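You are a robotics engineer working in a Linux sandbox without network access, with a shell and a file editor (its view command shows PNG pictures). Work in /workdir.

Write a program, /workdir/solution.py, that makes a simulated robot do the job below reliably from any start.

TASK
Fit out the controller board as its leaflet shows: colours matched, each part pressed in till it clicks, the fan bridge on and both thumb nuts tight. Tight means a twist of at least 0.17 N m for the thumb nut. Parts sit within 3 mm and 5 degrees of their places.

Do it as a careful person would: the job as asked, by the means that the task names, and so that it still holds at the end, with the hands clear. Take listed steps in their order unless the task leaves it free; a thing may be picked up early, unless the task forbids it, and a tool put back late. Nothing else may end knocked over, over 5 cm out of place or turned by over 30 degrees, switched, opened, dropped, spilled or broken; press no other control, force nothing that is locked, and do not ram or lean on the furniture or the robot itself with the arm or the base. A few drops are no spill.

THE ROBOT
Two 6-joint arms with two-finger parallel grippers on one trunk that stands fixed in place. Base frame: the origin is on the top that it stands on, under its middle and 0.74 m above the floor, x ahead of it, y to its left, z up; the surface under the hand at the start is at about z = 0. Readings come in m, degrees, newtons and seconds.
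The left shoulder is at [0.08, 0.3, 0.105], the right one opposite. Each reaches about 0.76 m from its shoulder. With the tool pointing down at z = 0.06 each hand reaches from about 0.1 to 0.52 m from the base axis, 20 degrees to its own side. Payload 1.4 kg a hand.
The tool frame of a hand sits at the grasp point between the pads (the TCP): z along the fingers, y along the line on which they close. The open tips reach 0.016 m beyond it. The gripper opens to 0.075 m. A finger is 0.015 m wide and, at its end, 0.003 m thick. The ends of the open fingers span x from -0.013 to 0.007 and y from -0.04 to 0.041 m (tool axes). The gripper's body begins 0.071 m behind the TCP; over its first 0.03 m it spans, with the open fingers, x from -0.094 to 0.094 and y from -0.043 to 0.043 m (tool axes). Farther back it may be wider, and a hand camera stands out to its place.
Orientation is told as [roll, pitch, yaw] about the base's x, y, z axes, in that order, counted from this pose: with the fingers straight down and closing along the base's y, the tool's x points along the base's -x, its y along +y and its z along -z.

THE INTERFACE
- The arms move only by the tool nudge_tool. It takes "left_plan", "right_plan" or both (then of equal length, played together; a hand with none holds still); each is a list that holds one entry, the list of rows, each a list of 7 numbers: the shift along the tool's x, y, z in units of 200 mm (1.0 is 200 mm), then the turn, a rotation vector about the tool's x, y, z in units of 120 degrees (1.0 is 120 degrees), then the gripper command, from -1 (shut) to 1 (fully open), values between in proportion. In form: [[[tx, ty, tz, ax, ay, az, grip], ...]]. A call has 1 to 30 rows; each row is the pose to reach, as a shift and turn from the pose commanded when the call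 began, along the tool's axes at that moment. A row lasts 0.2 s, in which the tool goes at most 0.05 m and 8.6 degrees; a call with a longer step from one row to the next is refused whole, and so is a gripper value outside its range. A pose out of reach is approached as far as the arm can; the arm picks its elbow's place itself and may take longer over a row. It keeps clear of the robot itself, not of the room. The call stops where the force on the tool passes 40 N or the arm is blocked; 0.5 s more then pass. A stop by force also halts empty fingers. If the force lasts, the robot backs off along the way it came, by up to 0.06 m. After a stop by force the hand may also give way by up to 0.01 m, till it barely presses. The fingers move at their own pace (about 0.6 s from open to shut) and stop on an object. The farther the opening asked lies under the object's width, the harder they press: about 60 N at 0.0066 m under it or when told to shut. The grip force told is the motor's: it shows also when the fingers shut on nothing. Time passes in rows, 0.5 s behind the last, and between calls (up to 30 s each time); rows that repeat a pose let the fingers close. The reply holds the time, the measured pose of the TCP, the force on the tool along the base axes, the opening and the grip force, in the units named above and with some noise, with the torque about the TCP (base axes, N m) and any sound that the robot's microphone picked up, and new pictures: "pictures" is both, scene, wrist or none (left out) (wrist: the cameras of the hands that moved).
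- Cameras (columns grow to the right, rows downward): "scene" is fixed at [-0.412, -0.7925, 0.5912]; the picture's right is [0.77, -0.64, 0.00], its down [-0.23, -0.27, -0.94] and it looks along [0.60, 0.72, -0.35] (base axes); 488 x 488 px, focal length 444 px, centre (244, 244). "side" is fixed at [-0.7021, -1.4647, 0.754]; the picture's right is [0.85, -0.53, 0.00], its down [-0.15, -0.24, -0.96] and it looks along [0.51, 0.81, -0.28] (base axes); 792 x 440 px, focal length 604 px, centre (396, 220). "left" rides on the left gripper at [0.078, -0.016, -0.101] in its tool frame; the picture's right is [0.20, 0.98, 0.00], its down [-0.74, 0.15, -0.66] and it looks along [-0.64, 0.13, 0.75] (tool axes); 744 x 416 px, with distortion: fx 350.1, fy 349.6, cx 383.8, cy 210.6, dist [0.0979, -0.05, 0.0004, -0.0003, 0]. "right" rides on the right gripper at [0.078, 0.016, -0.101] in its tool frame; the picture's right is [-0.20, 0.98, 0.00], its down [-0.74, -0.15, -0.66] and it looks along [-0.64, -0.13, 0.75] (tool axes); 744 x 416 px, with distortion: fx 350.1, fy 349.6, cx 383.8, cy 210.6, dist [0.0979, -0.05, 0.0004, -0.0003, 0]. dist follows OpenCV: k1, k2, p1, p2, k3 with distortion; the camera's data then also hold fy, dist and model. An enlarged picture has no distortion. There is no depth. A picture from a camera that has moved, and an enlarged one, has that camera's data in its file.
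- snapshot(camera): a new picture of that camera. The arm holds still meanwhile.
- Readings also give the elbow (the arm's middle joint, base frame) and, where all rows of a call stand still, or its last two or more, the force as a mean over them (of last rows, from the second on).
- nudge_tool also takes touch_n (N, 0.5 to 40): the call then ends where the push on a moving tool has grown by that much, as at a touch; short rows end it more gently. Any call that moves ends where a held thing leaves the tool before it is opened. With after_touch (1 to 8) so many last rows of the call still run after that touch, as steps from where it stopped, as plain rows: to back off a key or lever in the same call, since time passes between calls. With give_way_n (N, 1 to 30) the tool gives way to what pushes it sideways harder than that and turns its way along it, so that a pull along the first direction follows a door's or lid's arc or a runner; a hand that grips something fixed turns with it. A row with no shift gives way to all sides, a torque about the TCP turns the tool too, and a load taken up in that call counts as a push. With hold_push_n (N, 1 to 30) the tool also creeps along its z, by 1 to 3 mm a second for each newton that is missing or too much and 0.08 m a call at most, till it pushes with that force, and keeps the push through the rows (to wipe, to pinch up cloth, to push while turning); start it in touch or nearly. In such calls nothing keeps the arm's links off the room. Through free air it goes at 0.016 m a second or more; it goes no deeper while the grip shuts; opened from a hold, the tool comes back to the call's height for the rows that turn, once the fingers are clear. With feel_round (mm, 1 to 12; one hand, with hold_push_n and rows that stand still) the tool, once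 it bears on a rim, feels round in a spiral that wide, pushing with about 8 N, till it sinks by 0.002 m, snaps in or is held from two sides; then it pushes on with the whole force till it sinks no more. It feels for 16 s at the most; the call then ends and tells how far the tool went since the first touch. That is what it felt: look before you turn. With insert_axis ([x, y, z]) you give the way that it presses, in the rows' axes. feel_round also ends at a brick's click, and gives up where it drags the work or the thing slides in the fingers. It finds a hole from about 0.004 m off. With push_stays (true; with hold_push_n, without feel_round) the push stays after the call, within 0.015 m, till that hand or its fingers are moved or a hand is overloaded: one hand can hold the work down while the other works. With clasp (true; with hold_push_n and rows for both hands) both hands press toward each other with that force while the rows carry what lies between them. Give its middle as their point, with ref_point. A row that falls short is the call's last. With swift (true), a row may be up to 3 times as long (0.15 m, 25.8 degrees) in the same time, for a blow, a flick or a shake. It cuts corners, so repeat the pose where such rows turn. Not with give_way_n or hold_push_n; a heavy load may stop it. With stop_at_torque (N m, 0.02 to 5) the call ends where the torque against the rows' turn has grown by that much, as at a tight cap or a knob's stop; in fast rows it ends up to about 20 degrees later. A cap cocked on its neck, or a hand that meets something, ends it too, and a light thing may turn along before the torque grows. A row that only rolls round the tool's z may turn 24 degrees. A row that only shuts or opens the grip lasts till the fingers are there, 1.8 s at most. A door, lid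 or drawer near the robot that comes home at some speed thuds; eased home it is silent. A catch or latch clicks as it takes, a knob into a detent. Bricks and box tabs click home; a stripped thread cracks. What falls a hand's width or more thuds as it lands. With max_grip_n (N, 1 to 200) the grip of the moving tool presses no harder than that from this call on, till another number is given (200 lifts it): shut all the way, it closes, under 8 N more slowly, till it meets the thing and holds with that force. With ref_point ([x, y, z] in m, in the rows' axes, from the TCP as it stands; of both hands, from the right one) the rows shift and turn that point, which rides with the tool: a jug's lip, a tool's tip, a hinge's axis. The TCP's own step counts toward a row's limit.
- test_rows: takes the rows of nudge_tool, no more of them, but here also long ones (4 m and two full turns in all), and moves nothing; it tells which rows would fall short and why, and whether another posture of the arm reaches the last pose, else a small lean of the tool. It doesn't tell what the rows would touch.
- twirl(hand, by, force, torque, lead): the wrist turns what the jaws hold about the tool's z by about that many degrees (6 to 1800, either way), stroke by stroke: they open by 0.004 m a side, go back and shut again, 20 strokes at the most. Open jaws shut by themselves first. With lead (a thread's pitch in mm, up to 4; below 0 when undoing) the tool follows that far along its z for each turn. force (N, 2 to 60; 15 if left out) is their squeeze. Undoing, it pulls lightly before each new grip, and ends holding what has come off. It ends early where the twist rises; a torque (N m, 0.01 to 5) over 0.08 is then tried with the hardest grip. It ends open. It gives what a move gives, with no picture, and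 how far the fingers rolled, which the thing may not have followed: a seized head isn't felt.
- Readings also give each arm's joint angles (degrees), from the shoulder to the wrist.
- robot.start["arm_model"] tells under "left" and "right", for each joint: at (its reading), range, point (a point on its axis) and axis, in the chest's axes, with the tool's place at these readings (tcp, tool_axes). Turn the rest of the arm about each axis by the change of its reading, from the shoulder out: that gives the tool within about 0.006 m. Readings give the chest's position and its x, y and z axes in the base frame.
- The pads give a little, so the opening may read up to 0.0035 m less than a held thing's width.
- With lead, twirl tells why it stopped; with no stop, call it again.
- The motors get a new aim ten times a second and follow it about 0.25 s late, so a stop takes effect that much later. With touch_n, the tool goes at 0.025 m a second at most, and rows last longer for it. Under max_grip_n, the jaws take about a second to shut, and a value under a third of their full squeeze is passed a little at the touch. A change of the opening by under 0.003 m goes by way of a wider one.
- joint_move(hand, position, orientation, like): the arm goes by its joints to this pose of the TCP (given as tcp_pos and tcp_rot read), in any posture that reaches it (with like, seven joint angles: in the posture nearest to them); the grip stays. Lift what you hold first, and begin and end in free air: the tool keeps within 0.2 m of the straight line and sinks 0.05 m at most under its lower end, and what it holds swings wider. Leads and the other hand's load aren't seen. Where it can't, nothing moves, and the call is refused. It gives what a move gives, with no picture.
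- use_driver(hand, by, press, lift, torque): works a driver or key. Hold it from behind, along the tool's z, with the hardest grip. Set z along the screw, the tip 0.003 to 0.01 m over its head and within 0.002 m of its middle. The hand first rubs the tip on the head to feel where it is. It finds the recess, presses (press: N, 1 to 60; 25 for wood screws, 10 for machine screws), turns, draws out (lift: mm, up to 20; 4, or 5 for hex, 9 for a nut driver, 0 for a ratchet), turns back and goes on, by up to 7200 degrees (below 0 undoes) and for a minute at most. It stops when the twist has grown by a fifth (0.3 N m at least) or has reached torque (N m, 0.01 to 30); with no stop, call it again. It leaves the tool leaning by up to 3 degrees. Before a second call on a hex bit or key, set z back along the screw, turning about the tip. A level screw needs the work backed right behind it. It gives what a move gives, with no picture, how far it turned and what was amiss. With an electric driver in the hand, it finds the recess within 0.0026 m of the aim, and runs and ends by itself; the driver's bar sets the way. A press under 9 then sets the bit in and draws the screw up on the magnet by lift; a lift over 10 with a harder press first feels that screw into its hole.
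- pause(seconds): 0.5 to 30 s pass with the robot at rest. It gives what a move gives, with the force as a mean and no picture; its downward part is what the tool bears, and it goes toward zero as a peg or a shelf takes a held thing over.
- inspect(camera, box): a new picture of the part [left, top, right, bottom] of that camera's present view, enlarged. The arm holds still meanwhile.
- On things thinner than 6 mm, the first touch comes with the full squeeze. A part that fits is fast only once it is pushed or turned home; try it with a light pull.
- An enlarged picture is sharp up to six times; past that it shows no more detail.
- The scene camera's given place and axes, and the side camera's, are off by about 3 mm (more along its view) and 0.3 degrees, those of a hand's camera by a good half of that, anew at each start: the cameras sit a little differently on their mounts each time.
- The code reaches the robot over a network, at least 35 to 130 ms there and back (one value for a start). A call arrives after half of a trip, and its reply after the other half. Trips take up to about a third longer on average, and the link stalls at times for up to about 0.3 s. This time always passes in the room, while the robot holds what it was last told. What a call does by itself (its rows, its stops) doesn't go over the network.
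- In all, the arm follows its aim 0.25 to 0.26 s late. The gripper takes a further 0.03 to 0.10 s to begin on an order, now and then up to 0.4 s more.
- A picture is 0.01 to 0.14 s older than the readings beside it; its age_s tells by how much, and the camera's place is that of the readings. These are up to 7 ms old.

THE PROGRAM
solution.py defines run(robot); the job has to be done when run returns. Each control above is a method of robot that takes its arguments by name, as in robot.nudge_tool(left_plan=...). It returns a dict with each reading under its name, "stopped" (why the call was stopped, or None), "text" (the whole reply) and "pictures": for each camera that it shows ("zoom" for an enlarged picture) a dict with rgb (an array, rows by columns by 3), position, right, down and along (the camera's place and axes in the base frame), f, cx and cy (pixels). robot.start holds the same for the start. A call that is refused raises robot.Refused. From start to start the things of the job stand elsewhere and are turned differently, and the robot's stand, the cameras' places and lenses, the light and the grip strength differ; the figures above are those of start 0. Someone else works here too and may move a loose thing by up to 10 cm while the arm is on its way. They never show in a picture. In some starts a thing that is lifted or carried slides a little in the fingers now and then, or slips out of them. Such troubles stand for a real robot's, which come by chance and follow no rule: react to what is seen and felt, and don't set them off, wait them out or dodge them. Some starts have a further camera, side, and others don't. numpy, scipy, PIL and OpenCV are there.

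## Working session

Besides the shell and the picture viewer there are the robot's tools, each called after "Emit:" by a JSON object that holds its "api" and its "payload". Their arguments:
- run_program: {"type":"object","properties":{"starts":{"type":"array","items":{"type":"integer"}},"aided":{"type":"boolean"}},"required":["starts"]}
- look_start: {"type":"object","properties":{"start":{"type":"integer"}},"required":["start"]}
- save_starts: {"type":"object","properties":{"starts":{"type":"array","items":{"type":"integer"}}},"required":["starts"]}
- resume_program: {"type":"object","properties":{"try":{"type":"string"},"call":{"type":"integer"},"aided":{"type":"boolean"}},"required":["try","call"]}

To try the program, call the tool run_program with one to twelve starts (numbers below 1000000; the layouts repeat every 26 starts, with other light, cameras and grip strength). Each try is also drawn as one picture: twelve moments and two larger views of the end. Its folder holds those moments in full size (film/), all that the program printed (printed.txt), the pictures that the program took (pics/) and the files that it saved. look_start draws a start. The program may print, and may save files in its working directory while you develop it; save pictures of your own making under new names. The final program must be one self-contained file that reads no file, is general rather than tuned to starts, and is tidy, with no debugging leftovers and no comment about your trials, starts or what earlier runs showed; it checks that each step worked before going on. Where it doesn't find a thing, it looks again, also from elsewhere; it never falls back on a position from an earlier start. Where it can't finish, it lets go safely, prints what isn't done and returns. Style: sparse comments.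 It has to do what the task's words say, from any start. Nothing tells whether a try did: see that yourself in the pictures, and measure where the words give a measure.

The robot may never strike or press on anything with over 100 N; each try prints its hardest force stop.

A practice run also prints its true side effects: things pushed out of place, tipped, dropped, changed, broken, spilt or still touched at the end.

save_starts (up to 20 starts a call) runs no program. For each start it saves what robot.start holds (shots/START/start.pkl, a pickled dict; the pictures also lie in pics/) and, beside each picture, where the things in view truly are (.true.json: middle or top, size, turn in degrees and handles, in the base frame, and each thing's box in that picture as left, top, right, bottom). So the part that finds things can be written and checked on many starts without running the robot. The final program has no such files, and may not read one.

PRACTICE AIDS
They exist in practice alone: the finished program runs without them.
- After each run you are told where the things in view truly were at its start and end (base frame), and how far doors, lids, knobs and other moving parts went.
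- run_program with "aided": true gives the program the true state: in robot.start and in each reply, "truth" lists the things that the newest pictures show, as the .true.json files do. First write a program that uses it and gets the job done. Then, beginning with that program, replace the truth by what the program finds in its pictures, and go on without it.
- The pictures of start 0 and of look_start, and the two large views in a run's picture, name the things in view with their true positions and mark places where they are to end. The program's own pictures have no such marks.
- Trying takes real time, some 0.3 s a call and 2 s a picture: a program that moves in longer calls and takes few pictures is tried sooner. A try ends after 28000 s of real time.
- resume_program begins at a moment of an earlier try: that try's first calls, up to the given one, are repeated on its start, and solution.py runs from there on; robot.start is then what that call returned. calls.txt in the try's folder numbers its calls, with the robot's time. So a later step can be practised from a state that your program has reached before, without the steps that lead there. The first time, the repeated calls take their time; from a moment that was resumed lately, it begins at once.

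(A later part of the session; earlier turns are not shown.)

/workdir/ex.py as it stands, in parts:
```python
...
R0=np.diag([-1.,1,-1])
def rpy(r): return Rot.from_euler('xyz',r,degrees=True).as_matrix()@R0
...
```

View /workdir/v/a.png

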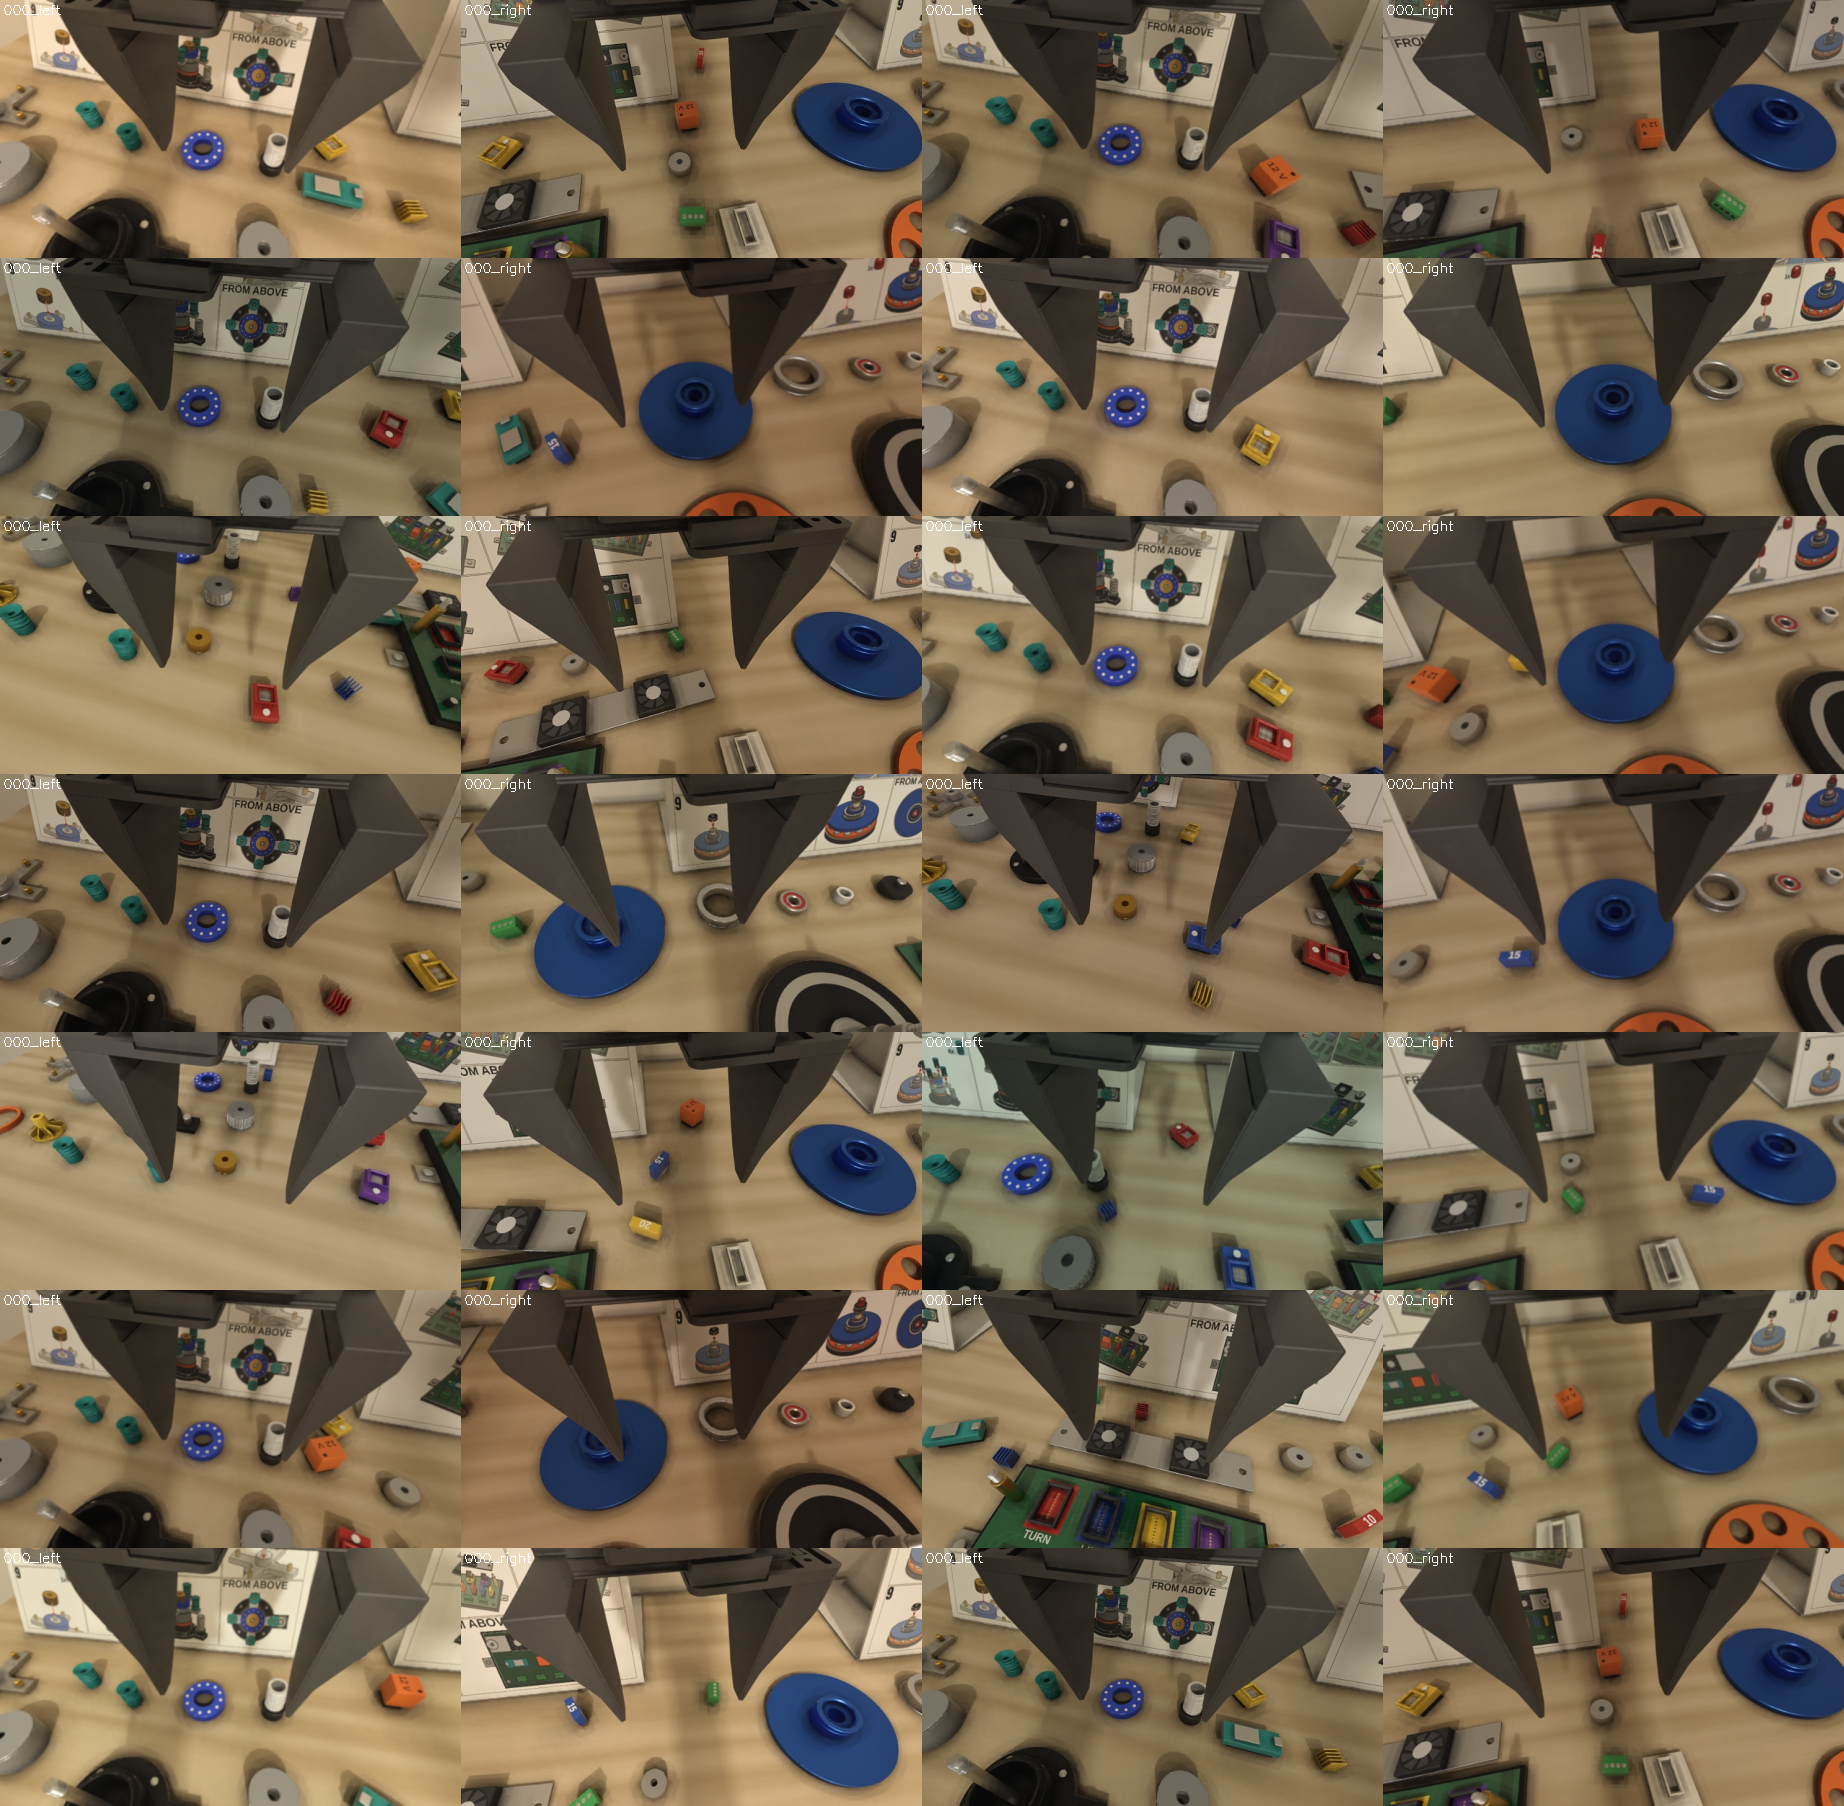

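```bash
cd /workdir; df -h . | tail -1; cat > dv.py <<'EOF'
import json,cv2,numpy as np,glob,pickle
def loadpic(f):
    d=json.load(open(f[:-4]+'.json')); d['rgb']=cv2.imread(f)[...,::-1].copy(); return d
EOF
python3 -c "
from dv import *
from scipy.optimize import least_squares
from scipy.spatial.transform import Rotation as Rot
d=loadpic('runs/004_start0/pics/007_right.png')
cv2.imwrite('v/b.png',cv2.resize(d['rgb'][:300,100:650,::-1],None,fx=3,fy=3,interpolation=cv2.INTER_CUBIC))
out=[]
for f in ('runs/004_start0/pics/007_right.png','runs/006_start0/pics/045_right.png'):
    d=loadpic(f); A=np.array([d['right'],d['down'],d['along']]); K=np.array([[d['f'],0,d['cx']],[0,d['fy'],d['cy']],[0,0,1]])
    u,v=np.meshgrid(np.arange(-150,150,1/3),np.arange(100,-100,-1/3)); a=np.radians(-80)
    P=np.stack([0.335+(np.cos(a)*u-np.sin(a)*v)/1e3,-0.09+(np.sin(a)*u+np.cos(a)*v)/1e3,u*0+0.009],-1)
    q=cv2.projectPoints((P.reshape(-1,3)-d['position'])@A.T,np.zeros(3),np.zeros(3),K,np.array(d['dist']))[0].reshape(*u.shape,2).astype(np.float32)
    out.append(cv2.remap(d['rgb'],q,None,cv2.INTER_CUBIC)[...,::-1])
cv2.imwrite('v/a.png',np.hstack(out))
"
```

```text
/dev/vda        252G  1.6G   80G   2% /
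```

View /workdir/v/a.png

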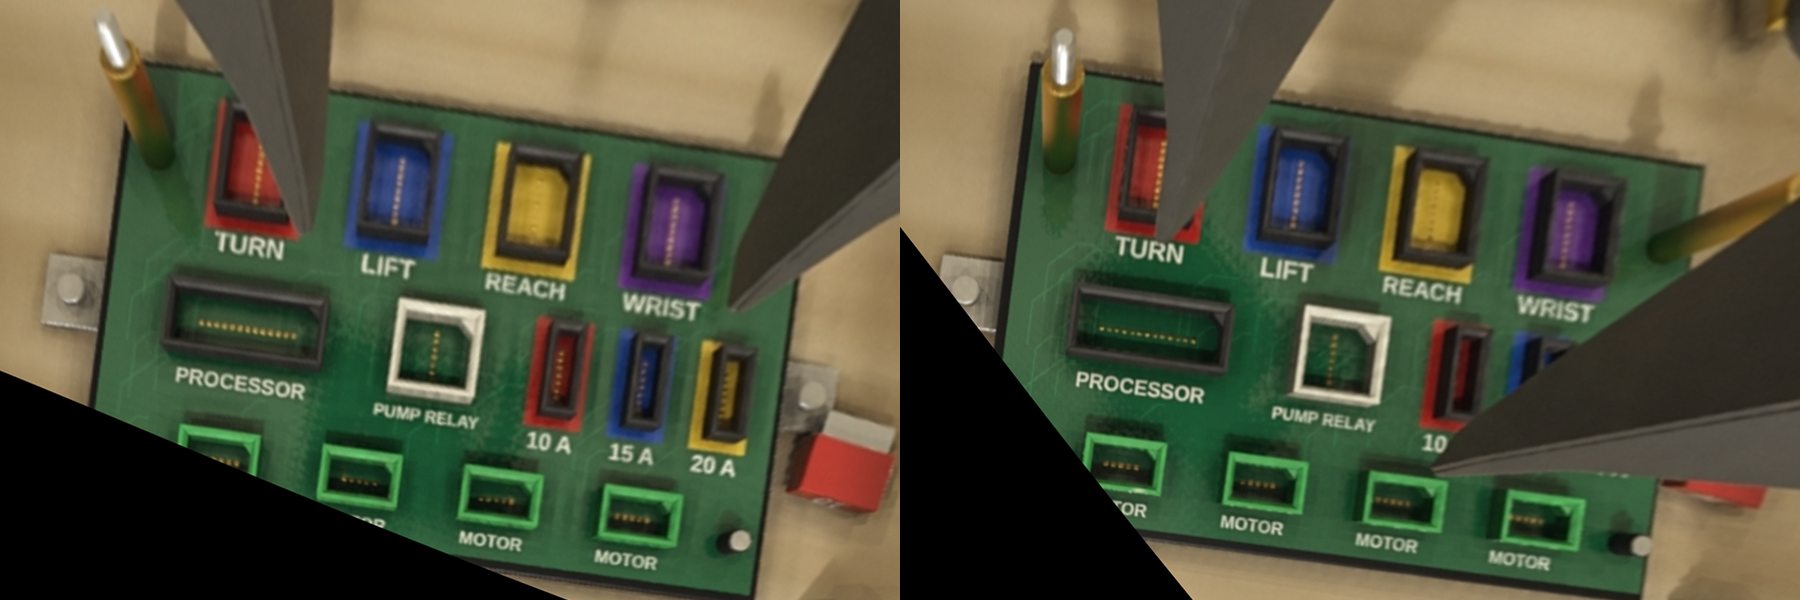

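```bash
cd /workdir; python3 -c "
from dv import *
d=loadpic('runs/004_start0/pics/010_right.png')
out=[]
for f in ('runs/006_start0/pics/045_right.png',):
    d=loadpic(f); A=np.array([d['right'],d['down'],d['along']]); K=np.array([[d['f'],0,d['cx']],[0,d['fy'],d['cy']],[0,0,1]])
    u,v=np.meshgrid(np.arange(-140,140,1/6),np.arange(90,-90,-1/6)); a=np.radians(-88.3)
    P=np.stack([0.3205+(np.cos(a)*u-np.sin(a)*v)/1e3,-0.0895+(np.sin(a)*u+np.cos(a)*v)/1e3,u*0+0.009],-1)
    q=cv2.projectPoints((P.reshape(-1,3)-d['position'])@A.T,np.zeros(3),np.zeros(3),K,np.array(d['dist']))[0].reshape(*u.shape,2).astype(np.float32)
    im=cv2.remap(d['rgb'],q,None,cv2.INTER_CUBIC)[...,::-1].copy()
    for x in range(-140,140,10):
        for y in range(-90,90,10): cv2.circle(im,((x+140)*6,(90-y)*6),2,(255,255,0) if x%50 or y%50 else (255,0,255),-1)
        cv2.putText(im,str(x),((x+140)*6-12,14),0,0.45,(255,255,255),1)
    for y in range(-90,90,10): cv2.putText(im,str(y),(0,(90-y)*6+4),0,0.45,(255,255,255),1)
cv2.imwrite('v/a.png',im)
"
```

```text
(no output)
```

View /workdir/v/a.png

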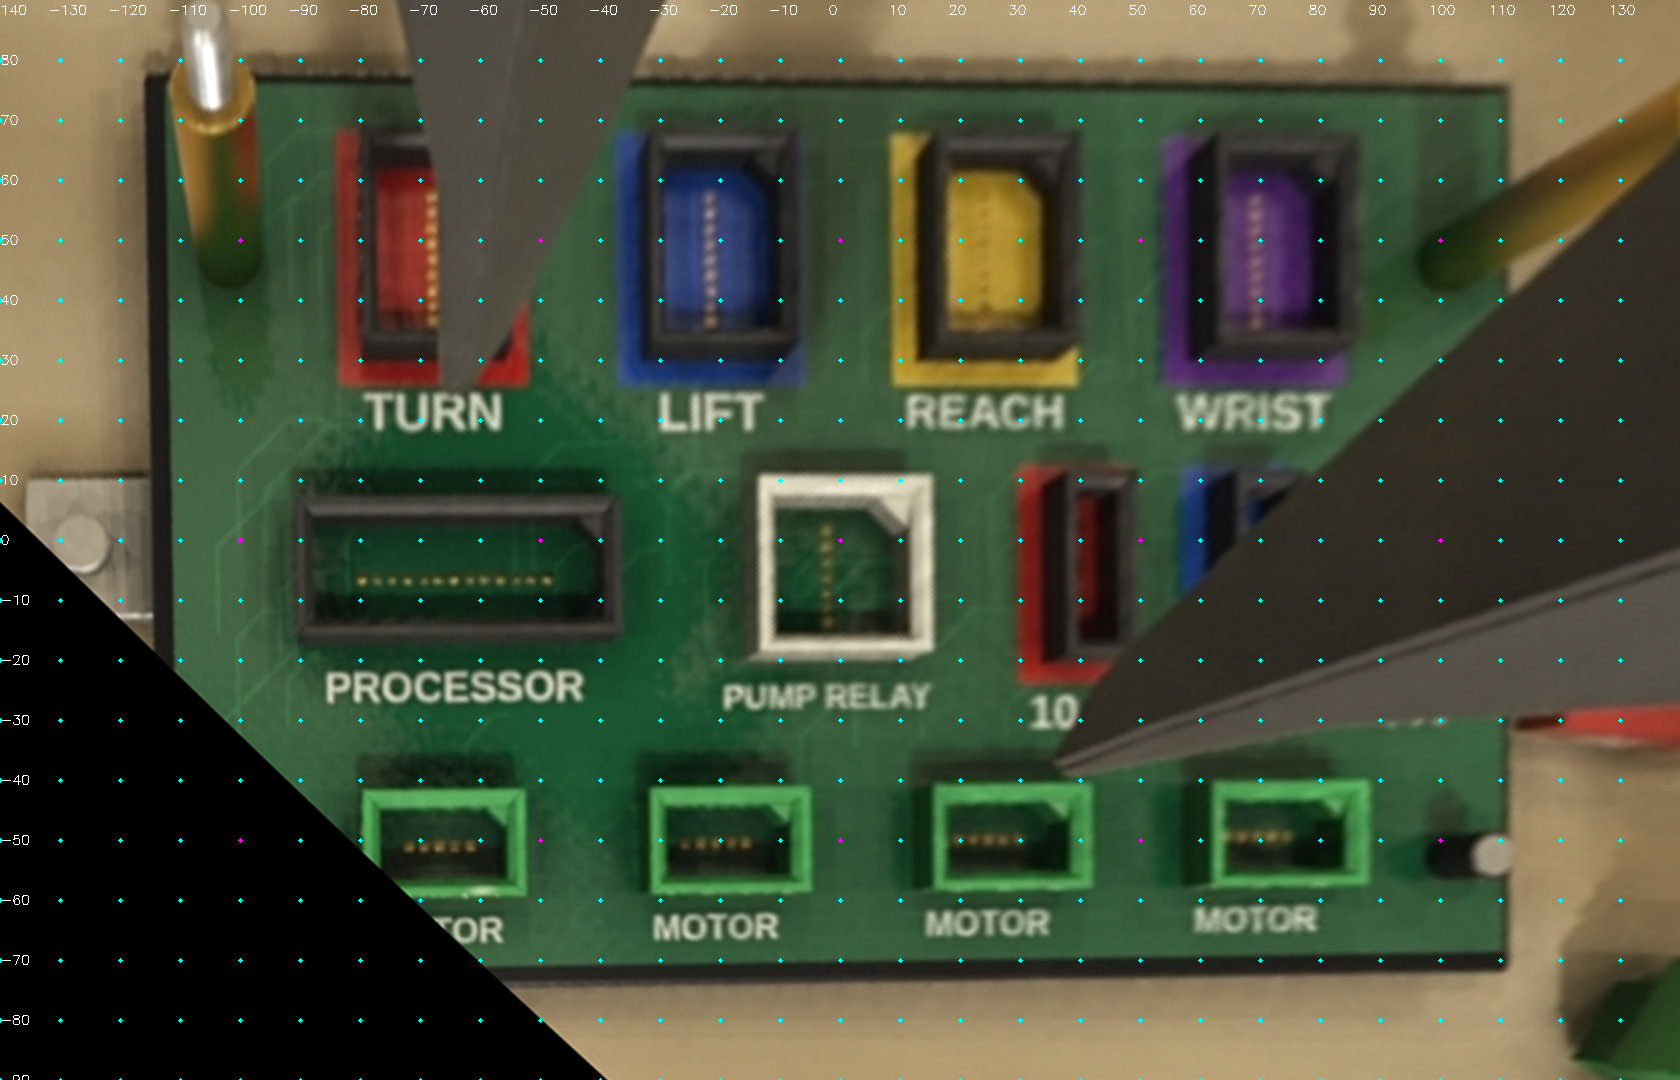

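```bash
cd /workdir; cat > solution.py <<'EOF'
import sys; sys.path.insert(0,'/workdir')
from ex import *
def run(robot):
    h='right'; S=robot.start['pictures']['scene']; A=np.array([S['right'],S['down'],S['along']]); rec=[]
    p=np.array([0.36,-0.33,0.11]); d=S['position']-(p+[0,0,0.04]); d/=np.linalg.norm(d)
    z=np.array([0,0,-1.]); z-=d*(z@d); z/=np.linalg.norm(z)
    for name,R in (('y',np.c_[np.cross(-d,z),-d,z]),('x',np.c_[d,np.cross(z,d),z])):
        e=Rot.from_matrix(R@R0).as_euler('xyz',degrees=True)
        o=robot.joint_move(hand=h,position=list(p),orientation=list(e))
        for g in (1,-1):
            o=robot.nudge_tool(right_plan=[[[0,0,0,0,0,0,g]]*4],pictures='wrist')
            for off,w in ((0.11,70),(0.035,40)):
                v=A@(p-R[:,2]*off-S['position']); u=244+S['f']*v[:2]/v[2]
                z_=robot.inspect(camera='scene',box=[int(u[0]-w),int(u[1]-w),int(u[0]+w),int(u[1]+w)])
                rec.append((name,g,o[h+'_tcp_pos'],o[h+'_tcp_rot'],z_['pictures']['zoom']))
    pickle.dump(rec,open('rec.pkl','wb'))
EOF
```

```text
(no output)
```

Emit:
{"api": "run_program", "payload": {"starts": [3]}}

```text
start 3: the program ran to its end; ended at 10 s after 14 calls; force stops 0; side effects: none; picture: runs/010_start3/film.png
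truly, at the start (base frame, m): fan bridge middle [0.432, -0.077, 0.007], turned -97.0 degrees; red driver module middle [0.503, 0.047, 0.011], turned 175.0 degrees; red heat sink middle [0.331, 0.193, 0.009], turned -163.0 degrees; blue driver module middle [0.221, 0.006, 0.011], turned -159.0 degrees; blue heat sink middle [0.389, 0.161, 0.009], turned 130.0 degrees; yellow driver module middle [0.255, 0.082, 0.011], turned 50.0 degrees; yellow heat sink middle [0.225, -0.105, 0.009], turned 46.0 degrees; purple driver module middle [0.164, 0.02, 0.011], turned 43.0 degrees; purple heat sink middle [0.168, -0.036, 0.009], turned -23.0 degrees; terminal block middle [0.153, -0.249, 0.011], turned 175.0 degrees; terminal block middle [0.21, -0.188, 0.011], turned 133.0 degrees; terminal block middle [0.375, -0.406, 0.011], turned -144.0 degrees; terminal block middle [0.233, -0.274, 0.011], turned -85.0 degrees; processor module middle [0.475, 0.123, 0.01], turned 136.0 degrees; relay middle [0.465, -0.357, 0.016], turned 85.0 degrees; red fuse middle [0.357, -0.278, 0.015], turned 68.0 degrees
truly, at the end (base frame, m): fan bridge middle [0.432, -0.077, 0.007], turned -97.0 degrees; red driver module middle [0.503, 0.047, 0.011], turned 175.0 degrees; red heat sink middle [0.331, 0.193, 0.009], turned -163.0 degrees; blue driver module middle [0.221, 0.006, 0.011], turned -159.0 degrees; blue heat sink middle [0.389, 0.161, 0.009], turned 130.0 degrees; yellow driver module middle [0.255, 0.082, 0.011], turned 50.0 degrees; yellow heat sink middle [0.225, -0.105, 0.009], turned 46.0 degrees; purple driver module middle [0.164, 0.02, 0.011], turned 43.0 degrees; purple heat sink middle [0.168, -0.036, 0.009], turned -23.0 degrees; terminal block middle [0.153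, -0.249, 0.011], turned 175.0 degrees; terminal block middle [0.21, -0.188, 0.011], turned 133.0 degrees; terminal block middle [0.375, -0.406, 0.011], turned -144.0 degrees; terminal block middle [0.233, -0.274, 0.011], turned -85.0 degrees; processor module middle [0.475, 0.123, 0.01], turned 136.0 degrees; relay middle [0.465, -0.357, 0.016], turned 85.0 degrees; red fuse middle [0.357, -0.278, 0.015], turned 68.0 degrees
```

```bash
cd /workdir; d=$(ls -d runs/* | tail -1); python3 -c "
from ex import *
import cv2
rec=pickle.load(open('$d/rec.pkl','rb'))
def rect(r,xs,zs,sc,st):
    name,g,p,e,S=r; R=rpy(e); A=np.array([S['right'],S['down'],S['along']])
    a,z=np.meshgrid(np.arange(*xs,1/sc),np.arange(*zs,1/sc))
    P=np.array(p)+(a[...,None]*R[:,0 if name=='y' else 1]+z[...,None]*R[:,2])/1e3
    v=(P-S['position'])@A.T; q=(np.array([S['cx'],S['cy']])+S['f']*v[...,:2]/v[...,2:]).astype(np.float32)
    im=cv2.remap(S['rgb'],q,None,cv2.INTER_CUBIC)[...,::-1]; im=(255*(im/255.)**0.6).astype(np.uint8).copy()
    for x in range(xs[0],xs[1],st):
        for y in range(zs[0],zs[1],st): cv2.circle(im,(int((x-xs[0])*sc),int((y-zs[0])*sc)),1,(255,255,0) if x and y else (255,0,255),-1)
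        if x%(2*st)==0: cv2.putText(im,str(x),(int((x-xs[0])*sc)-10,12),0,0.4,(0,0,255),1)
    for y in range(zs[0],zs[1],2*st): cv2.putText(im,str(y),(0,int((y-zs[0])*sc)+4),0,0.4,(0,0,255),1)
    return im
top=np.hstack([rect(rec[i],(-120,120),(-240,40),2.5,10) for i in (0,4,6)])
bot=np.hstack([rect(rec[i],(-60,60),(-90,30),5,10) for i in (3,5,7)])
cv2.imwrite('v/a.png',np.vstack([top,bot]))
"
```

```text
(no output)
```

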